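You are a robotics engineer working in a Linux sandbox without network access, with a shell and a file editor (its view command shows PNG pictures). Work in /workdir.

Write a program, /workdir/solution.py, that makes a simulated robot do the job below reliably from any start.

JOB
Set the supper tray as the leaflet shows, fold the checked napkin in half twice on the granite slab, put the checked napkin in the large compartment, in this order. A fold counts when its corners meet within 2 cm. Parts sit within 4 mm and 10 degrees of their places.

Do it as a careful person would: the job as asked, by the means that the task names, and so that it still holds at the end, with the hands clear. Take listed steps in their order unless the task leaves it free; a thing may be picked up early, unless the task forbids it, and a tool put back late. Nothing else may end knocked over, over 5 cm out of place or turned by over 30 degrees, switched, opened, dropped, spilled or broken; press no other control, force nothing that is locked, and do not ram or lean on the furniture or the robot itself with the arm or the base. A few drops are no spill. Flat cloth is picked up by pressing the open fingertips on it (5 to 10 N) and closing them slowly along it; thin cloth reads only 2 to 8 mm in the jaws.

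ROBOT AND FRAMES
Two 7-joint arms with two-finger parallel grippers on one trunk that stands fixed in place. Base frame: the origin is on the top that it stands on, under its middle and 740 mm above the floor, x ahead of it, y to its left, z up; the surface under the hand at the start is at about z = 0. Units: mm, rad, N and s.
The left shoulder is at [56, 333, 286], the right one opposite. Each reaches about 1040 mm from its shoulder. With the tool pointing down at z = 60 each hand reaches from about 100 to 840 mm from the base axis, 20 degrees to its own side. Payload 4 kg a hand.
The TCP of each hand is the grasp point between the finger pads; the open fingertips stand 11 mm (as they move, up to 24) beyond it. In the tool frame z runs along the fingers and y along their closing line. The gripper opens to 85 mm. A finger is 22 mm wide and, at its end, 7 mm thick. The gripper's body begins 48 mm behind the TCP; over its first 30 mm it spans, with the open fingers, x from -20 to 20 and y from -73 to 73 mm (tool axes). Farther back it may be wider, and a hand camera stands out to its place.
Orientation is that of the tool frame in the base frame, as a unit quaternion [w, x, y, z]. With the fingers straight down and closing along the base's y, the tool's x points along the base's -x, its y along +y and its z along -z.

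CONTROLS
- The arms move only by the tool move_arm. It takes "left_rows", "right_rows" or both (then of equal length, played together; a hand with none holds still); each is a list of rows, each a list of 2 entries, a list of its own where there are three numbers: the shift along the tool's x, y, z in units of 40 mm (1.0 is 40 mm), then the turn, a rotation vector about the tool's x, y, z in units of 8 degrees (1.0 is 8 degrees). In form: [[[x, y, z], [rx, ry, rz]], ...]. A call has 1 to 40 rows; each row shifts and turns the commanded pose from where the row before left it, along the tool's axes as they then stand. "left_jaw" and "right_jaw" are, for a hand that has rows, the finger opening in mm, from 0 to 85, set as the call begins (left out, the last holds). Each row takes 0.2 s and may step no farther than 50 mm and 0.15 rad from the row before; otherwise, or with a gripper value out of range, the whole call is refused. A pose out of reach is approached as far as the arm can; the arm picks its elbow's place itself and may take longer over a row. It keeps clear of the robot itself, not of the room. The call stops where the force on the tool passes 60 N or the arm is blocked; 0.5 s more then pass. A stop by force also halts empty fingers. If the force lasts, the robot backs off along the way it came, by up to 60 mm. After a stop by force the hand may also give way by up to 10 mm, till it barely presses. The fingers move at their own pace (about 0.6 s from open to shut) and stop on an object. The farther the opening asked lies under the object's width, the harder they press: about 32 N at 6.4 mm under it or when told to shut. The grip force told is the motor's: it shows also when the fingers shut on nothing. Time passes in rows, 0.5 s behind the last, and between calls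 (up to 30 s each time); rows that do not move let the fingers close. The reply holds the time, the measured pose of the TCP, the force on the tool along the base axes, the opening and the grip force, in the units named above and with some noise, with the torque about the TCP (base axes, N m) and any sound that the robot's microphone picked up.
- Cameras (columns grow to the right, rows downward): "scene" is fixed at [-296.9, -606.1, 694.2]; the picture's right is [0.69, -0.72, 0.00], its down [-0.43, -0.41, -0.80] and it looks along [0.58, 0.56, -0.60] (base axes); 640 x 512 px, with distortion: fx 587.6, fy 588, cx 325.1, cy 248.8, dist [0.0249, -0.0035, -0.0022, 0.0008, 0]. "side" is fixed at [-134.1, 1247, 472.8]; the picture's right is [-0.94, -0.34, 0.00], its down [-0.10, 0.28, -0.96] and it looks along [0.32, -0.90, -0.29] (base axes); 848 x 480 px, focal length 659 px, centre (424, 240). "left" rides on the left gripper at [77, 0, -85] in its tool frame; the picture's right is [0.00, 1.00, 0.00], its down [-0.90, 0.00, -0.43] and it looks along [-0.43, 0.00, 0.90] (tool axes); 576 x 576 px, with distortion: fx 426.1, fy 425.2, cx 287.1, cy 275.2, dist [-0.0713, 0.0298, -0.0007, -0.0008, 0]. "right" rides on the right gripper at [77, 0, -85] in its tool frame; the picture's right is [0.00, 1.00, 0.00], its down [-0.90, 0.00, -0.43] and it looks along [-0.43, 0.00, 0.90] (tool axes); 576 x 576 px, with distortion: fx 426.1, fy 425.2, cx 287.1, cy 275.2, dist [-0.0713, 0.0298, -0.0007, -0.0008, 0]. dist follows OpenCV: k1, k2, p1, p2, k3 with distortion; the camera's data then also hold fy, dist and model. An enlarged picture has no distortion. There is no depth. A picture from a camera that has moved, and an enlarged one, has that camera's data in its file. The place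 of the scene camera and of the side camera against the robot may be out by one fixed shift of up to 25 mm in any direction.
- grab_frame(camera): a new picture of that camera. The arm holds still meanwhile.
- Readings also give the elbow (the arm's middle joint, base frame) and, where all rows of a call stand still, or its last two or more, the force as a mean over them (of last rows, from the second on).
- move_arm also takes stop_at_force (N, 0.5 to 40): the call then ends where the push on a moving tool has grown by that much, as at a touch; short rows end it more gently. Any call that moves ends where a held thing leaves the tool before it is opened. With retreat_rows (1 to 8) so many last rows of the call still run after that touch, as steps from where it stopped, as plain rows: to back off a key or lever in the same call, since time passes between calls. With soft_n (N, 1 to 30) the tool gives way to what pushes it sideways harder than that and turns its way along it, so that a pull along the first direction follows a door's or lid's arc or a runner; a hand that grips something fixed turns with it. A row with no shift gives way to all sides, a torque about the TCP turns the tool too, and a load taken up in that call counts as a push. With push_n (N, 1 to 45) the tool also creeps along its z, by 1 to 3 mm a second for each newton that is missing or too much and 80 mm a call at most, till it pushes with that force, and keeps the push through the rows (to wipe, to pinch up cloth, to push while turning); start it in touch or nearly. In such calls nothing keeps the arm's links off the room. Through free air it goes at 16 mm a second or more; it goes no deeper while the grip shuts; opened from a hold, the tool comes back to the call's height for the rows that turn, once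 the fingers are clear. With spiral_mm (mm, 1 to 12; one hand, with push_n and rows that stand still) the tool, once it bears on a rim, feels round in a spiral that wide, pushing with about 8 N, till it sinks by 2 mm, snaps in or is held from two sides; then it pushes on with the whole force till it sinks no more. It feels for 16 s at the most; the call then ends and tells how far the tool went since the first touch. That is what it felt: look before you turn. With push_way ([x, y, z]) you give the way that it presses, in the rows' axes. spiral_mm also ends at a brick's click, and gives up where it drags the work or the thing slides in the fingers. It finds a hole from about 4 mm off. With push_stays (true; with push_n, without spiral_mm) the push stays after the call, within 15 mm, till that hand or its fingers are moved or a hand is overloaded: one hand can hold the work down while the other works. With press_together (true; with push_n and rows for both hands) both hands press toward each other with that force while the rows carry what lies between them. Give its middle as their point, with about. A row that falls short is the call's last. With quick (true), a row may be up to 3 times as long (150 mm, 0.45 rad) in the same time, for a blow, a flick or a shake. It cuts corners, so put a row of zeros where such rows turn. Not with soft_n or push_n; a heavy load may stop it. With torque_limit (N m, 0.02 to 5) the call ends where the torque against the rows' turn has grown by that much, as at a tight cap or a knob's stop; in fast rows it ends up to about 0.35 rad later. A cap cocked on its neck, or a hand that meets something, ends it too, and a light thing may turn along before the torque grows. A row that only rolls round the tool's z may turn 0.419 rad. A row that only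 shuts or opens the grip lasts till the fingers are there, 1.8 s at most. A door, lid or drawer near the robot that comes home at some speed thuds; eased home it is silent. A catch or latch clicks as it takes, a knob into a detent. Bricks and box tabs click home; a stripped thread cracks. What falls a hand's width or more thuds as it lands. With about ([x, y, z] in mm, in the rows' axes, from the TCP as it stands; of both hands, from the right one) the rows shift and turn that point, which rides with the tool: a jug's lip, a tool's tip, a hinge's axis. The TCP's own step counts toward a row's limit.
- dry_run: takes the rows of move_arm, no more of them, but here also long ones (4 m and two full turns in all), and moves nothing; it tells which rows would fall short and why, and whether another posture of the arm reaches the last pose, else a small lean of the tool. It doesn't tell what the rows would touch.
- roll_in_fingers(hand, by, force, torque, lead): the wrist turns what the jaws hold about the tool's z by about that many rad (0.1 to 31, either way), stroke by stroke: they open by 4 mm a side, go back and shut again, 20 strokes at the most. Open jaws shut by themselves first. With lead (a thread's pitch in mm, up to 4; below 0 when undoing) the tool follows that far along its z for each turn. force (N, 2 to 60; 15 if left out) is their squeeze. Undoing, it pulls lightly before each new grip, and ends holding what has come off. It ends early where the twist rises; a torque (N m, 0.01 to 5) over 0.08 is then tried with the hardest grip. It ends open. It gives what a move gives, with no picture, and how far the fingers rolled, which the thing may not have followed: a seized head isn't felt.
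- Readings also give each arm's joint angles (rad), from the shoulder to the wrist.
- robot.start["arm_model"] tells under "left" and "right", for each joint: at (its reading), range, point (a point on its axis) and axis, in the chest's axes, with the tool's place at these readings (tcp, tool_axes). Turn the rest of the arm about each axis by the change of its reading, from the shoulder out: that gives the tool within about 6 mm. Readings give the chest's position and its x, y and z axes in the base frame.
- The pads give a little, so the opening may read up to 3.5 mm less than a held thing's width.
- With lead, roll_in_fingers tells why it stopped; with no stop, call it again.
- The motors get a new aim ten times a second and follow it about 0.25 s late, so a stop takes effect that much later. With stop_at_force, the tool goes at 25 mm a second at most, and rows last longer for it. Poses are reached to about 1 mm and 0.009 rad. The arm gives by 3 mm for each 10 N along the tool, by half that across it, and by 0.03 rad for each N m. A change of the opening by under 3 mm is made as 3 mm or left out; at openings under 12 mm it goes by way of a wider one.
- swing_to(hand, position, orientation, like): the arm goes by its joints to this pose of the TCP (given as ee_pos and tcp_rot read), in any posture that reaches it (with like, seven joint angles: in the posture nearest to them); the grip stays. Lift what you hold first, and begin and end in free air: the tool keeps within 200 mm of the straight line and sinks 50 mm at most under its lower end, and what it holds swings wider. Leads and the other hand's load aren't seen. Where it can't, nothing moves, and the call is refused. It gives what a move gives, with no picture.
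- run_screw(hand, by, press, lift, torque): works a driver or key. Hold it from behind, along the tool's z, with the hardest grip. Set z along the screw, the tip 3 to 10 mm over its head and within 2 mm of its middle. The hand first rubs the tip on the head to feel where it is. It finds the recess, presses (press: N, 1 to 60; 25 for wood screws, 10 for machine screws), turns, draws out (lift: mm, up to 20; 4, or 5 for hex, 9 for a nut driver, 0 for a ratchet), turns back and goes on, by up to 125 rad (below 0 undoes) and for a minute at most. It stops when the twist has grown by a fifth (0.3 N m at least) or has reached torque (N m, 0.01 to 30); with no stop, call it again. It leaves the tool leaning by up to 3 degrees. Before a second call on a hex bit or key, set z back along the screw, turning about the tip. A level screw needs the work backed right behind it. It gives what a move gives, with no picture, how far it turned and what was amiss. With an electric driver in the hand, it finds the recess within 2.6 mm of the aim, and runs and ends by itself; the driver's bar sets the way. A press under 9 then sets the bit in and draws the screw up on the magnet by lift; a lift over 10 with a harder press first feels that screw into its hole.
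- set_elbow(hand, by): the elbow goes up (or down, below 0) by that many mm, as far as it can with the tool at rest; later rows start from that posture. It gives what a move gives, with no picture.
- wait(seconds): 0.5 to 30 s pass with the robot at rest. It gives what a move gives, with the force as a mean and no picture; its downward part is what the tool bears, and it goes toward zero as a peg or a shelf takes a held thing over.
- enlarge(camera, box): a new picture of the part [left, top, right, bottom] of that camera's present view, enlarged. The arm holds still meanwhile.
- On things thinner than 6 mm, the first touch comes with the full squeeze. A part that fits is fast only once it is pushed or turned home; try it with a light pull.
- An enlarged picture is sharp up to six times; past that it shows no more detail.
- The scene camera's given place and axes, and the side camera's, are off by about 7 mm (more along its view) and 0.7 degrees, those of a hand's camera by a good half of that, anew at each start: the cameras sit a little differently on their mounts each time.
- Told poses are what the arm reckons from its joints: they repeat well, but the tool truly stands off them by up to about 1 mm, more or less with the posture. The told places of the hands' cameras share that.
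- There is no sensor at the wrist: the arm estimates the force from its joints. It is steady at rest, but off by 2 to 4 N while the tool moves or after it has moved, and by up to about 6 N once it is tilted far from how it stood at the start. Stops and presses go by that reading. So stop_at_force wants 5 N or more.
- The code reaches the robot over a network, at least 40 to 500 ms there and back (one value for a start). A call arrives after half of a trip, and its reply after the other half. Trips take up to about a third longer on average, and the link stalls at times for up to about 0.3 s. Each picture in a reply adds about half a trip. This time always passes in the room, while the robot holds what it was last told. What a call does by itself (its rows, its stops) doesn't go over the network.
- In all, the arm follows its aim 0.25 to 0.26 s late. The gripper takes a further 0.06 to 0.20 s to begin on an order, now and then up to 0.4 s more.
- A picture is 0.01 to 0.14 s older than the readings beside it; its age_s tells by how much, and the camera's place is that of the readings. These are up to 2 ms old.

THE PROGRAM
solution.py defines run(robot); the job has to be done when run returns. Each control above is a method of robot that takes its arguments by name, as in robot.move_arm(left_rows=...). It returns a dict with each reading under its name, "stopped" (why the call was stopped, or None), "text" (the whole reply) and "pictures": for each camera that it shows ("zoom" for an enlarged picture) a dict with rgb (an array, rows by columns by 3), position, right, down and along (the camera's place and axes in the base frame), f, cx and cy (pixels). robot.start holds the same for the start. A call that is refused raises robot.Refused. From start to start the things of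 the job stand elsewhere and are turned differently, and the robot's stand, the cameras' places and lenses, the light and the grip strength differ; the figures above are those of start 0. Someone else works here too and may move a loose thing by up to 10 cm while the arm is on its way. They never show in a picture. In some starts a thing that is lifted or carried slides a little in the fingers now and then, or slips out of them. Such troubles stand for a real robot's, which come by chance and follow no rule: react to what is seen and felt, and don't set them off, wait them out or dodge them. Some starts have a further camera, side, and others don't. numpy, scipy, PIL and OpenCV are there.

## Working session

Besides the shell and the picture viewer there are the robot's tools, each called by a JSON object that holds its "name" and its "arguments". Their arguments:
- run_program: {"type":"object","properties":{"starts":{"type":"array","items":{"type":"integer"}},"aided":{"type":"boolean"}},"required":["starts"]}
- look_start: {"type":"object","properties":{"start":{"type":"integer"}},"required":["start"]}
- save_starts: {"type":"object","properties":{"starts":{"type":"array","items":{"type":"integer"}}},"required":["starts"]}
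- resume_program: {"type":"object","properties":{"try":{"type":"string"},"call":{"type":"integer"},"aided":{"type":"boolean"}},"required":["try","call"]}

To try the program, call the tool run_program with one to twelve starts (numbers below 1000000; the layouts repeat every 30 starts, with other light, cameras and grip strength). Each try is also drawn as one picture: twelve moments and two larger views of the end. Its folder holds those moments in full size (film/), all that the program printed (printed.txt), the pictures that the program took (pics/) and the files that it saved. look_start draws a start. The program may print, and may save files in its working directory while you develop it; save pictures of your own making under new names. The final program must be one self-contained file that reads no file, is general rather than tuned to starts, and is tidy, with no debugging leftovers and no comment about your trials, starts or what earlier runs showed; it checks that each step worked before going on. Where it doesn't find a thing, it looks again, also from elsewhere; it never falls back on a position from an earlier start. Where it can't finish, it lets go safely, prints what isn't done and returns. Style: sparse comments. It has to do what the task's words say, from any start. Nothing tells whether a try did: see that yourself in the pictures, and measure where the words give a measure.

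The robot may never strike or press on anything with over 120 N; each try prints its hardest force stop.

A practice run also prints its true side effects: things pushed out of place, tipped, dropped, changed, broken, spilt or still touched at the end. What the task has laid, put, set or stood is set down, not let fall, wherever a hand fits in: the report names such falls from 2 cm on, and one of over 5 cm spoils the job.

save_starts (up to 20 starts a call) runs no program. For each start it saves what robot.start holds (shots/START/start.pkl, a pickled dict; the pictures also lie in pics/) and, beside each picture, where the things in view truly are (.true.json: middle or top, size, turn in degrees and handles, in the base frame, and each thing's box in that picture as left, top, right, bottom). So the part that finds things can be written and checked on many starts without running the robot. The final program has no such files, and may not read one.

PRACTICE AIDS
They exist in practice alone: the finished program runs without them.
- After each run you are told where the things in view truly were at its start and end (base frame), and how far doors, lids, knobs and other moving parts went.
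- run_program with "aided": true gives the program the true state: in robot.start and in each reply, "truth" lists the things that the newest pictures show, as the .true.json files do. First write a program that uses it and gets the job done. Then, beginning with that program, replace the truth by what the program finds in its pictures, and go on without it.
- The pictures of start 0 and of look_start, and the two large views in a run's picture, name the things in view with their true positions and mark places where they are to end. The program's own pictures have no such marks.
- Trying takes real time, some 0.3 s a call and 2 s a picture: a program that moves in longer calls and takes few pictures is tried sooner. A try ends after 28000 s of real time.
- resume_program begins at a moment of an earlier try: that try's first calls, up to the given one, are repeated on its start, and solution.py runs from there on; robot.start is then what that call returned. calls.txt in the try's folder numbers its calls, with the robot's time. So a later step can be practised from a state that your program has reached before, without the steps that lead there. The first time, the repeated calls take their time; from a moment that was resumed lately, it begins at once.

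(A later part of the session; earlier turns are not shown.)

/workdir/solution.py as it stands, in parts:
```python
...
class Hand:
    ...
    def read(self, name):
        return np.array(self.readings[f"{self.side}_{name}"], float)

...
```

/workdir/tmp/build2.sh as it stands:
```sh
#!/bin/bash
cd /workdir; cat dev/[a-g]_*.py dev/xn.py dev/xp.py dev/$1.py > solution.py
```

```bash
cd /workdir; cat dev/xn.py dev/x18.py dev/x19.py
```

```text
import os, time, pickle
from itertools import combinations
np.set_printoptions(precision=1, suppress=True, linewidth=200)
LOG = open('log.txt', 'a')
def log(*a): print(*a, file=LOG, flush=True)
def start_no(): return int(os.getcwd().split('start')[-1].split('_')[0])
_call = Hand.call
TRUTH = {}
def _logged(self, control, **k):
    t = time.time()
    r = _call(self, control, **k); h = self.side
    for x in r.get('truth', []): TRUTH[x['name']] = x
    if h+'_ee_pos' in r:
        known = ('_ee_pos','_tcp_rot','_ft_force','_torque','_finger_gap','_grasp_force','_joint angles','_elbow','chest','time','joints allow','mean force','stops so far')
        extra = [l[:200] for l in r['text'].split('\n') if not any(x in l.split(':')[0] for x in known)]
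        log('%.1f' % r['time'], control, h, {a: (len(v) if 'rows' in a and not isinstance(v, int) else v) for a, v in k.items() if a not in ('hand','position','orientation','like')}, '->', r[h+'_ee_pos'], 'F', r[h+'_ft_force'], 'T', r[h+'_torque'], 'gap', r[h+'_finger_gap'], r[h+'_grasp_force'], 'q', np.round(r[h+'_joint angles'], 2).tolist(), extra or '', 'real %.1f' % (time.time()-t))
    return r
Hand.call = _logged
def zoom_at(H, cam, P, size):
    c = H.robot.start['pictures'][cam]
    d = np.array(P, float) - c['position']; z = d @ c['along']
    u, v = c['cx'] + c['f']*(d @ c['right'])/z, c['cy'] + c['f']*(d @ c['down'])/z
    h, w = c['rgb'].shape[:2]; a = min(w/2, size/2*c['f']/z); b = a*h/w
    u = np.clip(u, a, w-a); v = np.clip(v, b, h-b)
    return H.call('enlarge', camera=cam, box=[int(x) for x in (u-a, v-b, u+a, v+b)])['pictures']['zoom']
def own(): return np.array(TRUTH['checked napkin']['own_corners'])
def setup(robot, sides=('right',)):
    for x in robot.start['truth']: TRUTH[x['name']] = x
    slab = np.array(TRUTH['granite slab']['top']); tray = slab + [-14, 370, 0]
    room = Room(); room.tray = np.array([tray[0], tray[1], -1.0]); room.leaflets = [(at(np.array(TRUTH['leaflet']['centre']) - [96, -2, 0], 0), -1.0, 212) if 'leaflet' in TRUTH else (at(tray + [193, 46, 0], 0), -1.0, 232), (at(tray + [193, 820, 0], 0), -1.0, 235)]
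    for n, r, h in (('soup cup', 42, 68), ('soup cup cover', 42, 34), ('salt pot', 17, 54), ('pepper pot', 17, 54), ('relish dish', 26, 32)):
        if n in TRUTH: room.posts[n] = [(TRUTH[n]['centre'][:2], r, h)]
    rd = dict(robot.start); hands = {s: Hand(robot, rd, room, s) for s in ('left', 'right')}
    L = hands['left']; L.travel([L.cartesian([118, 420, 350, 0, 0, 0])])
    H = hands['right']; b = heading(H.chain.base - tray)
    views = [H.look_at(at(tray, 12), 440, [b + o + d for d in (0, -20, 20, -40, 40)], raise_by=6) for o in (-80, 0, 80)]
    room.tray, H.mount, q = fit_tray(views, room.tray, H.mount, True)
    log('calibrated', room.tray, H.mount.round(2).tolist(), q)
    pickle.dump(H.mount, open('mount.pkl', 'wb'))
    return hands, slab
def look_cloth(H, near, dist, tag, z=9.5):
    V = H.look_at(at(near, z), dist, [89, 179, 269, 359]); O = see_napkin(V, at(near, z))
    log('PIC', tag, 'size', O.size, 'whole', O.whole)
    return O
class Fr:
    def __init__(s, K1, u, v, order): s.K1, s.u, s.v, s.order = at(K1, 0), u, v, list(order)
    def P(s, a, b): return s.K1 + a*s.u + b*s.v
    def n(s, f): return np.sin(np.radians(f))*s.u + np.cos(np.radians(f))*s.v
    def hd(s, f): return heading(s.n(f))
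    def note(s, tag):
        t = TRUTH['checked napkin']; c = own()[s.order]
        L = np.array([[round((k - s.K1) @ s.u), round((k - s.K1) @ s.v), k[2]] for k in c]).astype(int)
        log('LOC', tag, L.tolist(), 'top', int(t['top_z']), t['lies_open'], (L[0]-L[2])[:2].tolist(), (L[1]-L[3])[:2].tolist(), 'sp', int(max(norm(a-b) for a, b in combinations(c, 2)))); return c
def track5(pts, flip, z0):
    out = []
    for p, h, hd, t, *r in pts:
        R = turn(np.cross(UP, way(hd)), t) @ turn(way(hd), r[0] if r else 0) @ tool(hd + flip)
        out.append((at(p, z0 + h) - TIP*R[:, 2], R))
    return out
def rollpath(F, g, end, D, phi1, h, k, last, tilt, t0=0, tend=30, roll=0, rise=45, hend=12, hd0=0):
    D0 = norm(at(end - g, 0)); f0 = np.degrees(np.arctan2((end-g) @ F.u, (end-g) @ F.v))
    pts = [(g, 0, F.hd(hd0), t0, roll), (g + 0.3*rise*F.n(0), 0.6*rise, F.hd(hd0*0.7 + k*phi1*0.3), t0 + (tilt-t0)*0.6, roll*0.6), (g + 0.9*rise*F.n(phi1/2), rise, F.hd(hd0*0.3 + k*phi1*0.7), tilt, roll*0.3), (g + D*F.n(phi1), 30 + (h-20), F.hd(k*phi1), tilt)]
    for s in np.linspace(0, 1, 7)[1:]:
        f = phi1 + (f0-phi1)*s
        pts.append((g + (D + (D0-D)*s)*F.n(f), h if s < 0.9 else hend, F.hd(k*phi1*(1-s) + last*s), min(tilt, tend + 45*(1-s))))
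    return pts
def pinch(H, pose, jaw, force=7, lift=0.0):
    p, R = pose; p = p + (TIP - reach_of_tips(jaw))*R[:, 2] + lift*UP
    H.move([(p + 2*UP, R)], step=20, jaw=jaw)
    H.stay(3, push_n=force)
    H.stay(2, push_n=force, jaw=0)
    log('pinched', H.gap)
def release(H, v, kind, z0, opening=22):
    H.stay(1, jaw=opening)
    p, R = H.pose
    if kind == 0:
        H.move([(p + 8*UP - 12*R[:, 2], R), (p - 25*R[:, 2] + 70*UP, R)], step=25)
    else:
        low = (hand_points(int(opening))[:40*3] @ R.T + p)[:, 2].min()
        low = (hand_points(int(opening)) @ R.T + p)[:, 2].min()
        p = p + (z0 + 1.5 - low)*UP
        H.move([(p, R), (p + kind*v, R), (p + (kind + 10)*v + 70*UP, R)], step=12)
import json
def rec(kind, **k):
    with open('rec.jsonl', 'a') as f: print(json.dumps(dict(kind=kind, **k), default=lambda x: np.round(np.asarray(x, float), 1).tolist()), file=f)
def loc(F): return np.array([[(k - F.K1) @ F.u, (k - F.K1) @ F.v, k[2]] for k in own()[F.order]])
def roll2(F, g, end, D, P):
    phi, h, k, last, tilt, rise, hd0 = (P[x] for x in 'phi h k last tilt rise hd0'.split()); t0 = P.get('t0', 0)
    D0 = norm(at(end - g, 0)); f0 = np.degrees(np.arctan2((end-g) @ F.u, (end-g) @ F.v)); y1 = k*phi - hd0
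    pts = [(g, 0, F.hd(hd0), t0), (g + 0.3*rise*F.n(hd0), 0.6*rise, F.hd(hd0*0.7 + y1*0.3), t0 + (tilt-t0)*0.6), (g + 0.9*rise*F.n((phi + hd0)/2), rise, F.hd(hd0*0.3 + y1*0.7), tilt), (g + D*F.n(phi), 10 + h, F.hd(y1), tilt, P['roll']*0.5)]
    for s in np.linspace(0, 1, 7)[1:]:
        f = phi + (f0-phi)*s; b = np.sin(np.pi*s)
        pts.append((g + (D + (D0-D)*s + P['bulge']*b)*F.n(f), h if s < 0.9 else 12, F.hd(k*phi*(1-s) + last*s - hd0 + P['ymid']*b), min(tilt, P.get('tend', 30) + 45*(1-s)), P['roll']*(b if s > 0.5 else 0.5 + b/2)))
    return pts
def pinch2(H, F, inner, hd, flip, jaw, dh, force, still, ztop):
    """inner: where the inner finger's face stands."""
    n = way(hd); tl = lambda g: -np.degrees(np.arcsin(min(dh/max(g, 14), 0.14)))
    p, R = track5([(inner - jaw/2*n, -dh/2, hd, tl(jaw))], flip, ztop)[0]
    p = p + (TIP - reach_of_tips(jaw))*R[:, 2]
    H.move([(p + 2*UP, R)], step=20, jaw=jaw, settle=1)
    H.stay(3, push_n=force)
    gs = [jaw] + [g for g in np.arange(jaw - 8, 13, -8)] + [0]
    for g0, g1 in zip(gs, gs[1:]):
        R = H.pose[1]
        shift = R.T @ (n*(g0 - g1)/2*still*(1 if g1 else 0.5)) - [0, 0, reach_of_tips(g1) - reach_of_tips(g0)]
        spin = R.T @ np.cross(UP, n)*(tl(g1) - tl(g0))
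        H.rows([[(shift/40).tolist(), (spin/8).tolist()], STILL], jaw=g1, push_n=force)
    log('pinched', H.gap)
def feasible(H, W, gap=0):
    if os.environ.get("DBG"): log("feas", H.room.clearance(W, gap, ("table",)), H.chain.follow(H.joints[None], subdivide(H.pose, W, 40)), H.joints.round(2).tolist())
    return H.room.clearance(W, gap, ('table',)) > 5 and H.chain.follow(H.joints[None], subdivide(H.pose, W, 40))[0] < 0.97
def errs(F, tag, **k):
    L = loc(F); log('LOC', tag, L[:, :2].round().astype(int).tolist(), 'top', int(TRUTH['checked napkin']['top_z']), (L[0]-L[2])[:2].round().astype(int).tolist(), (L[1]-L[3])[:2].round().astype(int).tolist(),
        'sp', int(max(norm((a-b)[:2]) for a, b in combinations(L, 2))), k or ''); rec(tag, K=L, **k); return L
def rub(H, p, d, force, z=10.5, jaw=0):
    d = at(d, 0); hd = heading(d)
    path = lambda f: [(at(p, z + 45 + TIP), tool(hd + f)), (at(p, z + 3 + TIP), tool(hd + f)), (at(p + d, z + TIP), tool(hd + f)), (at(p + d, z + 45 + TIP), tool(hd + f))]
    b = H.easiest([(abs(H.polar(path(f)[0])[3] - H.polar(H.pose)[3])/900, path(f)) for f in (0, 90, 180, -90)], jaw, spare=('table',))
    if b is None: log('LOC unreachable rub'); return
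    W = b[1]; H.travel(W, jaw=jaw); H.move(W[1:2], step=25); H.stay(3, push_n=force); q, R = H.pose
    H.move([(q + d, R)], step=6, push_n=force, settle=1); q, R = H.pose
    H.move([(q + 45*UP, R)], step=25)
def straddle(H, pose, jaw, force):
    p, R = pose; p = p + (TIP - reach_of_tips(jaw))*R[:, 2]
    H.move([(p + 2*UP, R)], step=20, jaw=jaw, settle=1); H.stay(3, push_n=force)
    gs = [jaw] + [g for g in np.arange(jaw - 12, 13, -12)] + [0]
    for g0, g1 in zip(gs, gs[1:]):
        H.rows([[[0, 0, -(reach_of_tips(g1) - reach_of_tips(g0))/40], [0, 0, 0]], STILL], jaw=g1, push_n=force)
    log('pinched', H.gap)
# du, dv, last, hd0
G1 = [(0, -8, -15, 0), (-5, 0, -15, 0), (0, -8, -2, 0), (5, -10, -8, 0), (-5, -5, -8, 0), (0, -8, -8, 10)]
# a, depth, still, phi, short, h, last
G2 = [(16, 22, 1, 30, .9, 25, -8), (16, 32, 1, 30, .9, 25, -8), (30, 22, 1, 30, .9, 25, -8), (16, 22, 0, 30, .9, 25, -8), (16, 22, 1, 22, .85, 25, -8), (16, 22, 1, 36, .95, 25, -8),
      (16, 26, 1, 30, .9, 42, -8), (30, 32, 0, 30, .9, 42, -8), (16, 26, 1, 30, .9, 25, 0), (16, 26, 1, 30, .9, 25, -20), (45, 26, 1, 30, .9, 30, -8), (16, 26, 1, 12, .8, 35, 0)]
# depth, still, full
G3 = [(22, 1, 0), (22, 1, 1), (34, 1, 0), (34, 1, 1), (28, 0, 0), (28, 0, 1), (22, 'S', 0), (22, 'S', 1), (44, 1, 0), (44, 1, 1)]
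BASE = dict(phi=24, short=.96, rise=45, h=20, k=2, last=-15, tilt=38, bulge=0, ymid=0, roll=0, step=25)
def option(slab): return [1, 2, 0, 3] if slab[1] < -700 else [3, 0, 2, 1] if slab[1] < -400 else [0, 1, 3, 2]
pre = lambda W: [(W[0][0] + 50*UP, W[0][1])] + W
def roll(H, F, g, held, P, target, z, flips, jaw, grip):
    m, aa = (held - F.K1) @ F.v, (held - F.K1) @ F.u
    def plan(t, fl):
        phi = np.radians(P['phi']); D = 2*((161.5 - m)*np.cos(phi) - aa*np.sin(phi))*P['short']
        return track5(roll2(F, g, target() + aa*F.u + (10 - m)*F.v, D, dict(P, tilt=t)), fl, z)
    b = H.easiest([(0.02*(45 - t), pre(plan(t, f)), f, t) for t in (38, 30, 22, 14, 6) for f in flips], jaw, spare=('table',))
    if b is None: log('LOC unreachable'); return False
    _, W, fl, t = b; H.travel(W, jaw=jaw); grip(W[1], fl); H.picture(); errs(F, 'shut', gap=H.gap, t=t)
    if H.gap < 1.2: return False
    W = plan(t, fl)
    if not feasible(H, W): W = b[1][1:]; log('LOC kept plan')
    if H.move(W[1:], step=P['step']): log('LOC slipped')
    errs(F, 'held'); release(H, F.v, 0, z); return True
def carry(H, G, O, tray, depth, still, full):
    box = at(tray, 0) + [-56, 31, 0]; S = still == 'S'; mid = at(O.centre, 0); Z = lambda p, h, hd, t, f: track5([(p, h, hd, t)], f, 0)[0]
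    if S:
        n = unit(-G.v - G.u); apex = at(O.corners[np.argmax(O.corners @ n)], 0); g = apex - depth*n; jaw = 2*depth + 30; L = 228 - depth; k = 45; flips = (0, 180); stand = 113 - depth
    else:
        n = -G.v; inner = at(O.edge(mid, G.v), 0) + depth*G.v; jaw = depth + 10; g = inner + jaw/2*n*(1 - 0.85*still); L = 158 - depth; k = 90; flips = (90, -90); stand = 80 - depth
    n2 = way(k); g2 = box + stand*n2; h0 = heading(n); spin = wrap(k - h0); options = []
    for f, t in product(flips, (35, 22, 10)):
        W = [Z(g, 70, h0, 0, f), Z(g, 11, h0, 0, f), Z(g, 50, h0, t*0.6, f)]
        if full: W += [Z(g - 30*n, 120, h0, t, f), Z(g - 70*n, L + 55, h0, t, f), Z((g - 70*n + g2 - (L + 70)*n2)/2, L + 55, h0 + spin/2, t, f), Z(g2 - (L + 110)*n2, L + 40, k, t, f), Z(g2 - (L + 40)*n2, L + 5, k, t, f), Z(g2 - 70*n2, 60, k, t, f)]
        else:
            a, b_, c, d = g, g + 70*n, g2 - 330*n2*(0.5 if S else 1), g2 - 110*n2*(0.5 if S else 1)
            for s in np.linspace(0, 1, 7)[1:]:
                p = (1-s)**3*a + 3*s*(1-s)**2*b_ + 3*s*s*(1-s)*c + s**3*d; W.append(Z(p, 75, h0 + spin*min(1, 2*s), t, f))
        W += [Z(g2 - 25*n2, 32, k, t*0.7, f), Z(g2, 12, k, 0, f)]
        options.append((0.02*(45 - t), W, f))
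    b = H.easiest(options, jaw, spare=('table', 'tray'))
    if b is None: log('LOC unreachable carry'); return
    W = b[1]; H.travel(W, jaw=jaw)
    if S: straddle(H, Z(g, 8, h0, 0, b[2]), jaw, 8)
    else: pinch2(H, G, inner, heading(G.v), h0 + b[2] - heading(G.v), jaw, 0, 7, still, 13)
    H.picture(); errs(G, 'c-shut', gap=H.gap)
    if H.move(W[2:6], step=25): log('LOC slipped')
    errs(G, 'c-mid'); zoom_at(H, 'scene', H.pose[0] - 70*UP, 420)
    if H.move(W[6:], step=25): log('LOC slipped')
    errs(G, 'c-held'); H.stay(1, jaw=30); p, R = H.pose; H.move([(p + 70*UP, R)], step=20)
    H.look_at(at(box, 10), 330); errs(G, 'c-end', off=(at(TRUTH['checked napkin']['centre'], 0) - box)[:2].round().tolist())
def run(robot):
    hands, slab = setup(robot); H = hands['right']; s = start_no(); i = (s//30) % 12
    g1, g2, g3 = G1[i % 6], G2[i], G3[i % 10]; log('LOC variant', g1, g2, g3); order = option(slab)
    O = look_cloth(H, slab, 520, 'flat')
    K = own()[order]; u = unit(at(K[1]-K[0], 0)); v = at(K[2]-K[0], 0); v = unit(v - (v @ u)*u); F = Fr(K[0], u, v, order)
    du, dv, last, hd0 = g1; n = F.n(hd0); jaw = 36; inner = at(O.edge(F.P(74, 0), v), 0) + jaw*n
    if not roll(H, F, inner - jaw/2*n, inner + 2*n, dict(BASE, last=last, hd0=hd0), lambda: at(own()[order[2]], 0) + du*u + dv*v, 9.5, (90, -90), jaw, lambda pose, fl: pinch(H, pose, jaw)): return
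    O = look_cloth(H, slab + 70*v, 470, 'one', 12); L = errs(F, 'one'); K1, K2, K3, K4 = own()[order]
    if max(norm(K1 - K3), norm(K2 - K4)) > 40: return
    order = [order[j] for j in (1, 0, 3, 2)]; K1, K2, K3, K4 = own()[order]
    a, depth, still, phi, short, h, last = g2; v2 = unit(at(K4 - K3, 0)); u2 = unit(v - (v @ v2)*v2); pair = at((K1 + K3)/2, 0)
    e = at(O.edge(pair - 160*u2 + a*v2, u2), 0); G = Fr(e - a*v2, u2, v2, order); inner = e + depth*u2; jaw = depth + 8; W0 = (pair - G.K1) @ u2
    grip = lambda pose, fl: pinch2(H, G, inner, heading(u2), G.hd(0) + fl - heading(u2), jaw, 0, 7, still, 11)
    if not roll(H, G, inner - jaw/2*u2*(1 - 0.85*still), inner + 11*v2, dict(BASE, phi=phi, short=short, h=h, last=last, hd0=0), lambda: at(own()[[order[1], order[3]]].mean(0), 0) - W0*u2, 12, (0, 180), jaw, grip): return
    O = look_cloth(H, at(own()[order[3]], 0) - 80*u2 - 80*v2, 380, 'two', 16); L = errs(G, 'two')
    if max(norm(a - b) for a, b in combinations(L, 2)) < 130: carry(H, G, O, H.room.tray, *g3)
# hd0, last, final, a, du, dv
G1 = [(0, -15, None, 74, 0, -3), (-10, -15, None, 74, 0, -3), (-10, -22, 0, 74, 0, -6), (-18, -20, None, 74, 0, -3), (0, -22, 0, 74, 0, -6), (-10, -20, None, 64, 0, -3)]
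# a, depth, still, phi, short, h, last, du, dv
G2 = [(16, 26, 1, 30, .9, 25, -8, -12, -5), (16, 32, 0, 30, .9, 25, -8, -12, -5), (16, 26, 1, 30, .8, 25, -8, -12, -5), (24, 32, 0, 30, .8, 30, -14, -8, -5)]
G3 = [(30, 1), (30, 0), (38, 0)]
BASE = dict(phi=24, short=.96, rise=45, h=20, k=2, last=-15, tilt=38, bulge=0, ymid=0, roll=0, step=25)
def option(slab): return [1, 0, 2, 3] if -700 < slab[1] < -400 else [0, 1, 3, 2]
pre = lambda W: [(W[0][0] + 50*UP, W[0][1])] + W
def roll(H, F, g, held, P, target, z, flips, jaw, grip, drag=0):
    m, aa = (held - F.K1) @ F.v, (held - F.K1) @ F.u
    def plan(t, fl, drag=0):
        phi = np.radians(P['phi']); D = 2*((161.5 - m)*np.cos(phi) - aa*np.sin(phi))*P['short']
        pts = roll2(F, g, target() + drag + aa*F.u + (10 - m)*F.v, D, dict(P, tilt=t[0], tend=t[1]))
        if P.get('final') is not None: pts.append((pts[-1][0], pts[-1][1], F.hd(P['final'] - P['hd0']), pts[-1][3]))
        return track5(pts, fl, z)
    b = H.easiest([(0.02*(70 - sum(t)), pre(plan(t, f, drag)), f, t) for t in ((38, 30), (38, 24), (30, 30), (30, 24), (38, 18), (22, 22), (14, 14), (6, 6)) for f in flips], jaw, spare=('table',))
    if b is None: log('LOC unreachable'); return False
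    _, W, fl, t = b; H.travel(W, jaw=jaw); grip(W[1], fl); errs(F, 'shut', gap=H.gap, t=t)
    if H.gap < 1.2: H.stay(1, jaw=jaw); H.move(W[:1]); return False
    W = plan(t, fl)
    if not feasible(H, W[2:]): W = b[1][1:]; log('LOC kept plan')
    if H.move(W[1:], step=P['step']): log('LOC slipped')
    errs(F, 'held'); release(H, F.v, 0, z); return True
def lay(H, G, edge, n, goal, n2, depth, still, L, z):
    """edge: point of the crease, n: outward; goal: where that point is to lie."""
    Z = lambda p, h, t, f: (lambda R: (at(p, h) - TIP*R[:, 2], R))(turn(np.cross(UP, n2), t) @ tool(heading(n) + f))
    inner = edge - depth*n; jaw = depth + 10; g = inner + jaw/2*n*(1 - 0.85*still); g2 = goal - (depth - 8)*n2; options = []; back = n @ n2
    for f, t in product((90, -90), (30, 20, 10, 0)):
        W = [Z(g, 70, 0, f), Z(g, 11, 0, f), Z(g, 50, 0, f), Z(g - 30*n, 120, 0, f), Z(g - 70*n, L + 50, 0, f), Z(g2 - (L + 70)*n2, L + 50, t*0.3, f), Z(g2 - (L + 30)*n2, L + 10, t*0.5, f), Z(g2 - 70*n2, 60, t, f), Z(g2 - 25*n2, 32, t*0.7, f), Z(g2, 12, 0, f)]
        options.append((0.02*(45 - t), W, f, t))
    b = H.easiest(options, jaw, spare=('table', 'tray'))
    if b is None: log('LOC unreachable lay'); return False
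    W = b[1]; H.travel(W, jaw=jaw); pinch2(H, G, inner, heading(-n), 180 + b[2], jaw, 0, 7, still, z); errs(G, 'c-shut', gap=H.gap, t=b[3])
    if H.gap < 1.2: H.stay(1, jaw=jaw); H.move(W[:1]); return False
    if H.move(W[2:], step=25): log('LOC slipped')
    errs(G, 'c-held'); H.stay(1, jaw=30); p, R = H.pose; H.move([(p + 70*UP, R)], step=20); return True
def run(robot):
    hands, slab = setup(robot); H = hands['right']; s = start_no(); i = (s//30) % 12
    g1, g2, g3 = G1[i % len(G1)], G2[i % len(G2)], G3[i % len(G3)]; log('LOC variant', g1, g2, g3); order = option(slab)
    O = look_cloth(H, slab, 520, 'flat')
    K = own()[order]; u = unit(at(K[1]-K[0], 0)); v = at(K[2]-K[0], 0); v = unit(v - (v @ u)*u); F = Fr(K[0], u, v, order)
    hd0, last, final, a, du, dv = g1; n = F.n(hd0); jaw = 36; inner = at(O.edge(F.P(a, 0), v), 0) + jaw*n; du += -1 - 0.85*((K[2] - K[0]) @ u)
    if not roll(H, F, inner - jaw/2*n, inner + 2*n, dict(BASE, last=last, hd0=hd0, final=final), lambda: at(own()[order[2]], 0) + du*u + dv*v, 9.5, (90, -90), jaw, lambda pose, fl: pinch(H, pose, jaw), -9*u - 19*v): return
    O = look_cloth(H, slab + 60*v, 470, 'one', 12); L = errs(F, 'one')
    for j in (0, 1):
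        K = own()[order]
        if norm(K[j] - K[j + 2]) > 28:
            e = at(O.edge(at(K[j + 2], 0) + (1 - 2*j)*(60, 110)[i % 2]*u - 160*v, v), 0); lay(H, F, e, -v, e - 10*v, -v, 28, 1, 125, 11)
            O = look_cloth(H, slab + 60*v, 470, 'mended', 12); L = errs(F, 'mended')
    K1, K2, K3, K4 = own()[order]
    if max(norm(K1 - K3), norm(K2 - K4)) > 40: return
    if K1[1] > K2[1]: order = [order[j] for j in (1, 0, 3, 2)]; K1, K2, K3, K4 = own()[order]
    a, depth, still, phi, short, h, last, du, dv = g2; v2 = unit(at(K4 - K3, 0)); u2 = unit(v - (v @ v2)*v2); pair = at((K1 + K3)/2, 0)
    e = at(O.edge(pair - 160*u2 + a*v2, u2), 0); G = Fr(e - a*v2, u2, v2, order); W0 = (pair - G.K1) @ u2
    for depth in (depth, depth + 6):
        inner = e + depth*u2; jaw = depth + 8
        grip = lambda pose, fl: pinch2(H, G, inner, heading(u2), G.hd(0) + fl - heading(u2), jaw, 0, 7, still, 11)
        if roll(H, G, inner - jaw/2*u2*(1 - 0.85*still), inner + 11*v2, dict(BASE, phi=phi, short=short, h=h, last=last, hd0=0), lambda: at(own()[[order[1], order[3]]].mean(0), 0) + (du - W0)*u2 + dv*v2, 12, (0, 180), jaw, grip): break
    else: return
    box = at(H.room.tray, 0) + [-56, 31, 0]
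    for depth in (g3[0], g3[0] + 6):
        O = look_cloth(H, at(own()[order[3]], 0) - 80*u2 - 80*v2, 380, 'two', 16); L = errs(G, 'two')
        if lay(H, G, at(O.edge(O.centre, v2), 0), -v2, box + 80*way(89), way(89), depth, g3[1], 160 - depth, 13): break
    H.look_at(at(box, 10), 330); errs(G, 'c-end', off=(at(TRUTH['checked napkin']['centre'], 0) - box)[:2].round().tolist())
```

```bash
cd /workdir; bash tmp/build2.sh x22; python -c "import ast;ast.parse(open('solution.py').read())"; cat tmp/vl.py; cat tmp/mc.py; cat tmp/reach.py
```

```text
import json,cv2,numpy as np,glob,sys,pickle,time
for _f in sorted(glob.glob('/workdir/dev/[a-h]_*.py')): exec(open(_f).read())
sys.path.insert(0,'/workdir/tmp'); from mont import mont
np.set_printoptions(precision=1, suppress=True, linewidth=200)
def loadpic(f):
    j=json.load(open(f[:-4]+'.json')); j['rgb']=cv2.imread(f)[...,::-1]; return j
def plan_view(V,c,half,z,res=1.0):
    g=np.arange(-half,half,res); X,Y=np.meshgrid(c[0]-g,c[1]-g,indexing='ij')
    return np.ascontiguousarray(V.sample(np.stack([X,Y,np.full_like(X,z)],-1))[...,::-1])
def plan_px(P,c,half,res): P=np.atleast_2d(P); return np.stack([(c[1]+half-P[:,1])/res,(c[0]+half-P[:,0])/res],1).round().astype(np.int32)
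def pics(run): return sorted(f for f in glob.glob(f'/workdir/runs/{run}/pics/*.png') if '/000_' not in f)
def tagged(run):
    tags=[l.split()[1:] for l in open(f'/workdir/runs/{run}/log.txt') if l.startswith('PIC')]
    g=[f for f in pics(run) if 'zoom' not in f]
    if run.endswith('2880'): g=g[:17]+g[18:]
    return [(' '.join(t),f,'left' if 'left' in f else 'right') for t,f in zip(tags,g)]
def things(layout):
    T={}
    for f in glob.glob(f'/workdir/shots/{layout%30}/pics/*.true.json'):
        for t in json.load(open(f))['things']: T[t['name']]=t
    return T
NAMES=dict(cup='soup cup',cover='soup cup cover',dish='relish dish',salt='salt pot',pepper='pepper pot',spoon='beech soup spoon')
def records(run,tag=''):
    out=[]; files=iter(f for f in pics(run) if 'left' in f or 'right' in f)
    with open(f'/workdir/runs/{run}/views.pkl','rb') as f:
        while True:
            try: r=pickle.load(f)
            except EOFError: break
            r['file']=next(files,None); r['run']=run
            if r['tag'].startswith(tag) and r['file']: out.append(r)
    return out
from types import SimpleNamespace as NS
def view_of(r,mount=None):
    v=View(loadpic(r['file']),NS(mount=r['mount'] if mount is None else mount,gap=r['gap'],wood=r.get('wood'),side=r['side'])); v.rec=r; return v
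def runs(*nn): return [d.split('/')[-1] for n in nn for d in sorted(glob.glob(f'/workdir/runs/{n}_*')) if glob.glob(d+'/views.pkl')]
def tpose(r,n):
    t=r['truth'][NAMES[n]]; return at(t['centre'],t['foot_top_z'][0]),turn(UP,t['yaw']+90)
def woods(run):
    S=records(run,'survey'); return {s:wood_colour([view_of(r) for r in S if r['side']==s]) for s in {r['side'] for r in S}}
def views_of(run,tag,W=None):
    W=W or woods(run); out=[]
    for r in records(run,tag): v=view_of(r); v.hand.wood=W[r['side']]; out.append(v)
    return out
exec(open('/workdir/tmp/vl.py').read())
class Robot:
    class Refused(Exception): pass
    def __init__(s,n):
        s.start=pickle.load(open('/workdir/shots/%d/start.pkl'%(n%30),'rb')); s.r=dict(s.start); s.ch={h:Chain(s.start,h) for h in('left','right')}; s.rows=0; s.swings=0; s.worst=0; s.width=None
    def put(s,h,p,R,q):
        x,y,z,w=Rotation.from_matrix(R).as_quat(); s.r[h+'_ee_pos']=p.tolist(); s.r[h+'_tcp_rot']=[w,x,y,z]; s.r[h+'_joint angles']=q.tolist()
    def move_arm(s,**k):
        for h in('left','right'):
            if h+'_rows' not in k: continue
            p=np.array(s.r[h+'_ee_pos']); w,x,y,z=s.r[h+'_tcp_rot']; R=Rotation.from_quat([x,y,z,w]).as_matrix(); q=np.array([s.r[h+'_joint angles']])
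            if h+'_jaw' in k: s.r[h+'_finger_gap']=max(k[h+'_jaw'],s.width or 0)
            for d,r in k[h+'_rows']:
                assert np.linalg.norm(d)*40<=50 and np.linalg.norm(r)*8<=8.6; s.rows+=1
                p=p+R@np.array(d)*40; R=R@Rotation.from_rotvec(np.radians(8*np.array(r))).as_matrix(); q,m,pts=s.ch[h].approach(q,(p,R),3); s.worst=max(s.worst,s.ch[h].strain(q,m,pts)[0])
            s.put(h,p,R,q[0])
        return dict(s.r,text='',stopped=None)
    def swing_to(s,hand,position,orientation,like):
        w,x,y,z=orientation; s.swings+=1; s.put(hand,np.array(position),Rotation.from_quat([x,y,z,w]).as_matrix(),np.array(like)); return dict(s.r,text='',stopped=None)
Hand.picture=lambda s:None
def fit_part(v,p,pose,*a): return pose,1.0
def scene(l):
    r=Robot(l); T=Table(r); th=things(l); room=T.room; T.slab=np.array(th['granite slab']['top']); tr=T.slab+[-14,370,0]; room.tray=np.array([tr[0],tr[1],-1.]); room.leaflets=[(at(np.array(th['leaflet']['centre'])-[96,-2,0],0),-1.)]
    T.hands=T.nearest(room.on_tray((0,100)))
    for h in T.hands: h.calibrated=True
    for p in T.parts:
        T.note(p,(at(th[NAMES[p.name]]['centre'],0),turn(UP,th[NAMES[p.name]]['yaw']+90)))
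        if isinstance(p,Pot): p.period=120
    return r,T,th
if __name__=='__main__' and sys.argv[0].endswith('mc.py'):
  for seed in range(int(sys.argv[1]),int(sys.argv[2])):
    l=seed%30; rng=np.random.default_rng(seed); r,T,th=scene(l); room=T.room; out=[]
    T.see_tray=lambda v,s:room.tray; T.sits=lambda *a:True
    for part in T.parts:
        r.width=part.width; state=dict(n=0)
        def notice(view,p,sought=True):
            if sought:
                state['n']+=1
                if state['n']==2:
                    for _ in range(100):
                        pose=(p.pose[0]+rng.uniform(45,100)*way(rng.uniform(0,360)),turn(UP,rng.normal(0,10))@p.pose[1]); keep=room.posts['trunk']; room.posts['trunk']=keep[:3]
                        ok=room.distance(p.body(pose)*[1,1,0]+[0,0,5],(p.name,'table')).min()>15 and pose[0][1]<room.tray[1]+425-p.radius; room.posts['trunk']=keep
                        if ok: T.note(p,pose); break
            return True
        T.notice=notice; t=time.time(); r.worst=0
        try: T.set_part(part); out.append('%s %d %.1f %.0fs'%(part.name,state['n'],r.worst,time.time()-t))
        except Trouble as e: out.append('%s FAIL %s %s'%(part.name,part.pose[0][:2].round(),e)); T.note(part,(T.place_of(part),np.eye(3)))
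    print(seed,' | '.join(out),r.rows,r.swings,flush=True)
import pickle,json,glob,os,sys
os.chdir('/workdir/tmp')
exec(open('/workdir/solution.py').read())
class R: pass
names='NL NR FR FL'.split()
def table(n):
    T={}
    for f in glob.glob(f'/workdir/shots/{n}/pics/*.true.json'):
        for t in json.load(open(f))['things']: T[t['name']]=t
    r=R(); r.start=pickle.load(open(f'/workdir/shots/{n}/start.pkl','rb'))
    slab=np.array(T['granite slab']['top']); tray=slab+[-14,370,0]; room=Room(); room.tray=np.array([tray[0],tray[1],-1.0])
    room.leaflets=[(at(np.array(T['leaflet']['centre'])-[96,-2,0],0),-1.0,215)]
    for k,(rad,top) in dict(cup=(43,110),dish=(27,40),salt=(18,62),pepper=(18,62)).items(): room.posts[k]=((tray+[*RINGS[k][:2],0])[:2],rad,top)
    return r,room,np.array(T['checked napkin']['own_corners']),slab
if __name__=='__main__':
  for n in map(int,sys.argv[1:]):
    r,room,C,slab=table(n); print('layout',n,slab)
    for side in('right','left'):
        H=Hand(r,dict(r.start),room,side); out=[]
        for i in range(4):
          for sg in(1,-1):
            order=[i,(i+sg)%4,(i-sg)%4,(i+2)%4]; K=C[order]; u=unit(at(K[1]-K[0],0)); v=at(K[2]-K[0],0); v=unit(v-(v@u)*u); F=Fr(K[0],u,v,order)
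            def best(F,g,end,D,P,flips,jaw):
                for t in(38,30,22,14,6):
                    b=H.easiest([(0,pre(track5(roll2(F,g,end,D,dict(P,tilt=t)),f,10))) for f in flips],jaw,spare=('table',))
                    if b: return t
                return '-'
            t1=best(F,F.P(74,20),F.P(74-16+4,304-28),158,dict(BASE,hd0=-10),(90,-90),36)
            if t1=='-': continue
            t2=[]
            for G in (Fr(F.P(-12,143),v,u,order),Fr(F.P(311,150),v,-u,order)):
                t2.append(best(G,G.P(20,16),G.P(5,323-17),180,dict(BASE,phi=30,h=30,last=-8,hd0=0),(0,180),40))
            out.append(f"{names[order[0]]}>{names[order[2]]}{'' if np.cross(u,v)[2]>0 else 'm'}:{t1}/{t2[0]},{t2[1]}")
        print('  ',side,'  '.join(out))
```

{"name": "run_program", "arguments": {"starts": [5462,5483], "aided": true}}

```text
start 5462: the program ran to its end; ended at 322 s after 133 calls; force stops 0; side effects: none; picture: runs/029_start5462/film.png
truly, at the start (base frame, mm): soup cup middle [270.0, 428.0, 34.0], turned -118.0 degrees; soup cup cover middle [388.0, 401.0, 17.0], turned -88.0 degrees; salt pot middle [488.0, 572.0, 27.0], turned 119.0 degrees; pepper pot middle [584.0, 579.0, 27.0], turned -162.0 degrees; relish dish middle [500.0, 486.0, 16.0], turned -52.0 degrees; beech soup spoon middle [170.0, 454.0, 7.0], turned -52.0 degrees; checked napkin middle [371.0, -170.0, 8.0], its own corners [[209.0, 2.0, 9.0], [202.0, -322.0, 9.0], [525.0, -335.0, 9.0], [532.0, -12.0, 9.0]], 100% lying open; granite slab top [371.0, -169.0, 8.0], turned -91.0 degrees; large compartment top [301.0, 232.0, 6.0], turned -91.0 degrees; supper tray middle [357.0, 201.0, 9.0], turned -91.0 degrees; empanada middle [422.0, 695.0, 23.0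], turned -88.0 degrees; leaflet middle [646.0, 247.0, 133.0], turned -91.0 degrees; empanada middle [340.0, 696.0, 23.0], turned -97.0 degrees; walnut board middle [340.0, 696.0, 6.0], turned -91.0 degrees; empanada middle [258.0, 698.0, 23.0], turned -86.0 degrees
truly, at the end (base frame, mm): soup cup middle [462.0, 288.0, 40.0], turned -117.0 degrees; soup cup cover middle [462.0, 288.0, 84.0], turned -116.0 degrees; salt pot middle [442.0, 143.0, 33.0], turned 30.0 degrees; pepper pot middle [482.0, 95.0, 33.0], turned 148.0 degrees; relish dish middle [462.0, 205.0, 22.0], turned -105.0 degrees; beech soup spoon middle [295.0, 95.0, 13.0], turned -91.0 degrees; checked napkin middle [371.0, -170.0, 8.0], its own corners [[209.0, 2.0, 9.0], [202.0, -322.0, 9.0], [525.0, -335.0, 9.0], [532.0, -12.0, 9.0]], 100% lying open; granite slab top [371.0, -169.0, 8.0], turned -91.0 degrees; large compartment top [301.0, 232.0, 6.0], turned -91.0 degrees; supper tray middle [357.0, 201.0, 9.0], turned -91.0 degrees; leaflet middle [646.0, 247.0, 133.0], turned -91.0 degrees
truly, parts that move: white pizza box inner wall turns from 90 (shut) to 0 (open) degrees: 0 at the start, 0 to 0 on the way, 0 at the end; white pizza box wall top turns from 90 (shut) to 0 (open) degrees: -0 at the start, -0 to -0 on the way, -0 at the end; white pizza box right front ear turns from 90 (shut) to 0 (open) degrees: -0 at the start, -0 to -0 on the way, -0 at the end; white pizza box left front ear turns from 90 (shut) to 0 (open) degrees: -0 at the start, -0 to -0 on the way, -0 at the end

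start 5483: the program ran to its end; ended at 299 s after 147 calls; force stops 0; side effects: none; picture: runs/029_start5483/film.png
truly, at the start (base frame, mm): soup cup middle [100.0, 68.0, 34.0], turned -82.0 degrees; soup cup cover middle [263.0, 34.0, 17.0], turned -61.0 degrees; salt pot middle [514.0, 137.0, 27.0], turned 87.0 degrees; pepper pot middle [450.0, 173.0, 27.0], turned 61.0 degrees; relish dish middle [419.0, 83.0, 16.0], turned -73.0 degrees; beech soup spoon middle [273.0, 144.0, 7.0], turned -67.0 degrees; checked napkin middle [371.0, -524.0, 8.0], its own corners [[209.0, -352.0, 9.0], [202.0, -675.0, 9.0], [525.0, -689.0, 9.0], [532.0, -365.0, 9.0]], 100% lying open; granite slab top [371.0, -523.0, 8.0], turned -91.0 degrees; large compartment top [301.0, -122.0, 6.0], turned -91.0 degrees; leaflet middle [646.0, -107.0, 133.0], turned -91.0 degrees; supper tray middle [357.0, -152.0, 9.0], turned -91.0 degrees
truly, at the end (base frame, mm): soup cup middle [464.0, -66.0, 40.0], turned -108.0 degrees; soup cup cover middle [463.0, -65.0, 84.0], turned -91.0 degrees; salt pot middle [442.0, -211.0, 33.0], turned 30.0 degrees; pepper pot middle [482.0, -259.0, 33.0], turned 31.0 degrees; relish dish middle [462.0, -149.0, 22.0], turned -142.0 degrees; beech soup spoon middle [294.0, -259.0, 13.0], turned -91.0 degrees; checked napkin middle [371.0, -524.0, 8.0], its own corners [[209.0, -352.0, 9.0], [202.0, -675.0, 9.0], [525.0, -689.0, 9.0], [532.0, -365.0, 9.0]], 100% lying open; granite slab top [371.0, -523.0, 8.0], turned -91.0 degrees; large compartment top [301.0, -121.0, 6.0], turned -91.0 degrees; supper tray middle [357.0, -152.0, 9.0], turned -91.0 degrees; leaflet middle [646.0, -107.0, 133.0], turned -91.0 degrees
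truly, parts that move: white pizza box inner wall turns from 90 (shut) to 0 (open) degrees: 0 at the start, 0 to 0 on the way, 0 at the end; white pizza box wall top turns from 90 (shut) to 0 (open) degrees: -0 at the start, -0 to -0 on the way, -0 at the end
```

```bash
cd /workdir; for i in 1 2 3 4 5 6 7 8 9 10 11 12 13 14 15 16 17; do echo "== x$i"; grep -E '^#|^[A-Z0-9]+ *=|^def |"""' dev/x$i.py | cut -c1-210 | head -7; done; which gcc cc g++ clang; ls runs | cut -c1-3 | uniq -c | tr '\n' ' '
```

```text
== x1
def run(robot):
== x2
def run(robot):
== x3
def run(robot):
== x4
def run(robot):
== x5
def run(robot):
== x6
def run(robot):
== x7
VAR = [(75, 25, 20, 45, 1, 1), (75, 25, 40, 45, 1, 1), (100, 20, 20, 45, 1, 1), (100, 20, 40, 45, 1, 1), (100, 30, 30, 45, 1, 1), (100, 10, 30, 45, 1, 0.6),
def setup(C, i):
def run(robot):
== x8
VAR = [(35, 28, 14, 45, 45), (45, 28, 14, 45, 45), (55, 28, 14, 45, 45), (65, 28, 14, 45, 45), (45, 28, 22, 45, 45), (45, 28, 14, 45, 28),
VAR2 = [(45, 20, 20, 45, 40), (60, 15, 20, 45, 40), (75, 0, 25, 45, 45), (45, 25, 30, 45, 45), (30, 20, 20, 45, 40)]
def release(H):
def run(robot):
== x9
VAR = [('roll', 75, 24, 20, 2, 0), ('roll', 90, 22, 20, 2, 0), ('roll', 105, 20, 20, 2, 0), ('roll', 60, 26, 20, 2, -25), ('roll', 75, 24, 20, 2, -25), ('roll', 90, 22, 20, 2.5, 0),
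def plan1(F, var):
def run(robot):
== x10
def own(H): return np.array(truth(H, 'checked napkin')['own_corners'])
def spread(H, tag):
def fold(H, F, L, a, jaw, inset, phi1, h, k, last, du, dv, force=7, z=9.5, target=None, tag=''):
def transport(H, g, w, goal, w2, jaw, inset, z):
P1 = [(36, 24), (44, 26), (30, 20), (50, 29), (36, 18), (44, 13)]
def run(robot):
== x11
def lay(e, d, ell, tilt, drag=30, h_end=10):
def crease_lift(H, M, d, jaw, force, tilt=40):
def scoop(H, c, d, goal, d2, jaw, deep, tilt):
    """c: the crease's outer face; d points out of the napkin"""
def run(robot):
== x12
V = [('edge', 0, 0, 58, 10), ('edge', 0, -4, 58, 10), ('edge', 0, -8, 45, 15), ('edge', 1, -4, 58, 10), ('edge', 0, -5, 75, 0),
def lay(e, d, ell, tilt, drag=30, h_end=10, roll=0):
def lift(H, F, K, b, jaw, roll):
def run(robot):
== x13
CAM = np.array([77.0, 0, -85]); ALONG = unit([-0.43, 0, 0.90])
def cam_pose(target, dist, yaw, pitch=-25.5, lean=None):
def go(H, pose, safe=230):
def run(robot):
== x14
V1 = [(36, 2, 0, 45), (26, 2, 0, 45), (20, 2, 0, 45), (26, 2, 45, 45), (36, 2, 45, 45), (26, 2, 0, 45), (26, 2, 45, 20), (26, 2, 0, 30), (20, 5, 0, 45), (26, 2, 45, 30), (20, 2, 35, 0), (16, 2, 0, 30)]
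V2 = [('edge', 26, 3, 0, 0), ('edge', 26, 3, 0, 45), ('edge', 36, 3, 0, 45), ('edge', 36, -4, -3.5, 45), ('edge', 30, -3, -3, 0), ('corner', 56, 14, 0, 45),
def fold(H, F, g, m, jaw, a, phi, last, rel, z, target, t0=0, tilts=(45, 38, 30, 22, 15), hd0=0, short=1.0, h=20):
def run(robot):
== x15
# fold 1: jaw, overlap, t0, last, short, sweep height
V1 = [(36, 0, 0, -15, .96, 8), (44, -6, -1.5, -15, .96, 8), (38, 6, 0, -8, .96, 5), (38, 6, 0, -8, .96, 9), (38, 6, 0, -8, .96, 13), (44, -3, -1.5, -20, .96, 5),
# fold 2: jaw, overlap, t0, a, phi, release
V2 = [(38, 1, 0, 45, 12, 45), (46, -6, -3, 45, 12, 45), (38, 1, 0, 45, 12, 0), (46, -6, -3, 45, 12, 0), (40, 1, -1.5, 30, 18, 45), (44, 4, 0, 45, 12, 45),
def fold(H, F, g, m, jaw, a, phi, last, rel, z, target, t0=0, tilts=(45, 38, 30, 22, 15), hd0=0, short=1.0, h=20):
def sweeps(H, F, strokes, z):
def run(robot):
== x16
# a, jaw, over, hd0, still
G1 = [(74, 36, 0, 0, 0), (74, 38, -1, 0, 0), (84, 36, 0, 0, 0), (74, 38, 0, 0, 1), (60, 38, -1, 12, 0), (74, 38, -1, 10, 0),
BASE = dict(phi=24, short=.96, rise=45, h=20, k=2, last=-15, tilt=38, bulge=0, ymid=0, roll=0, step=25)
def draw(rng, wide=1.0):
def option(slab): return [1, 2, 0, 3] if slab[1] < -700 else [3, 0, 2, 1] if slab[1] < -400 else [0, 1, 3, 2]
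def run(robot):
== x17
# a (or depth), jaw, over, hd0, still, last
G1 = [(74, 36, 0, 0, 0, -15), (74, 36, 0, 0, 0, -8), (84, 38, 0, 0, 1, -8), (30, 42, -1, 35, 0, -15), (0, 44, 0, 45, 0, -12), (0, 44, 6, 45, 0, -12),
# a, jaw, over, hd0, still, dh, force
G2 = [(45, 40, -1, 0, 0, 1.4, 7), (45, 44, -3, 0, 1, 2, 7), (45, 44, -3, 0, 1, 2, 12), (45, 48, -4, 0, 1, 2.8, 7), (0, 52, -3, 45, 1, 2, 9), (20, 66, 0, 45, 'S', 0, 9)]
BASE = dict(phi=24, short=.96, rise=45, h=20, k=2, last=-15, tilt=38, bulge=0, ymid=0, roll=0, step=25)
def option(slab): return [1, 2, 0, 3] if slab[1] < -700 else [3, 0, 2, 1] if slab[1] < -400 else [0, 1, 3, 2]
def fold(H, F, O, grip, dh, force, P, target, z, check):
      1 003       1 004       6 005       6 006       8 007       6 008      10 009      12 010      10 011      12 012      12 013      12 014      12 015       6 016      12 017      12 018      12 019      12 020      12 021      12 022       1 023      12 024      12 025       2 026       8 027       6 028       2 029 which: no gcc in (/usr/local/sbin:/usr/local/bin:/usr/sbin:/usr/bin:/sbin:/bin)
which: no cc in (/usr/local/sbin:/usr/local/bin:/usr/sbin:/usr/bin:/sbin:/bin)
which: no g++ in (/usr/local/sbin:/usr/local/bin:/usr/sbin:/usr/bin:/sbin:/bin)
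which: no clang in (/usr/local/sbin:/usr/local/bin:/usr/sbin:/usr/bin:/sbin:/bin)
```

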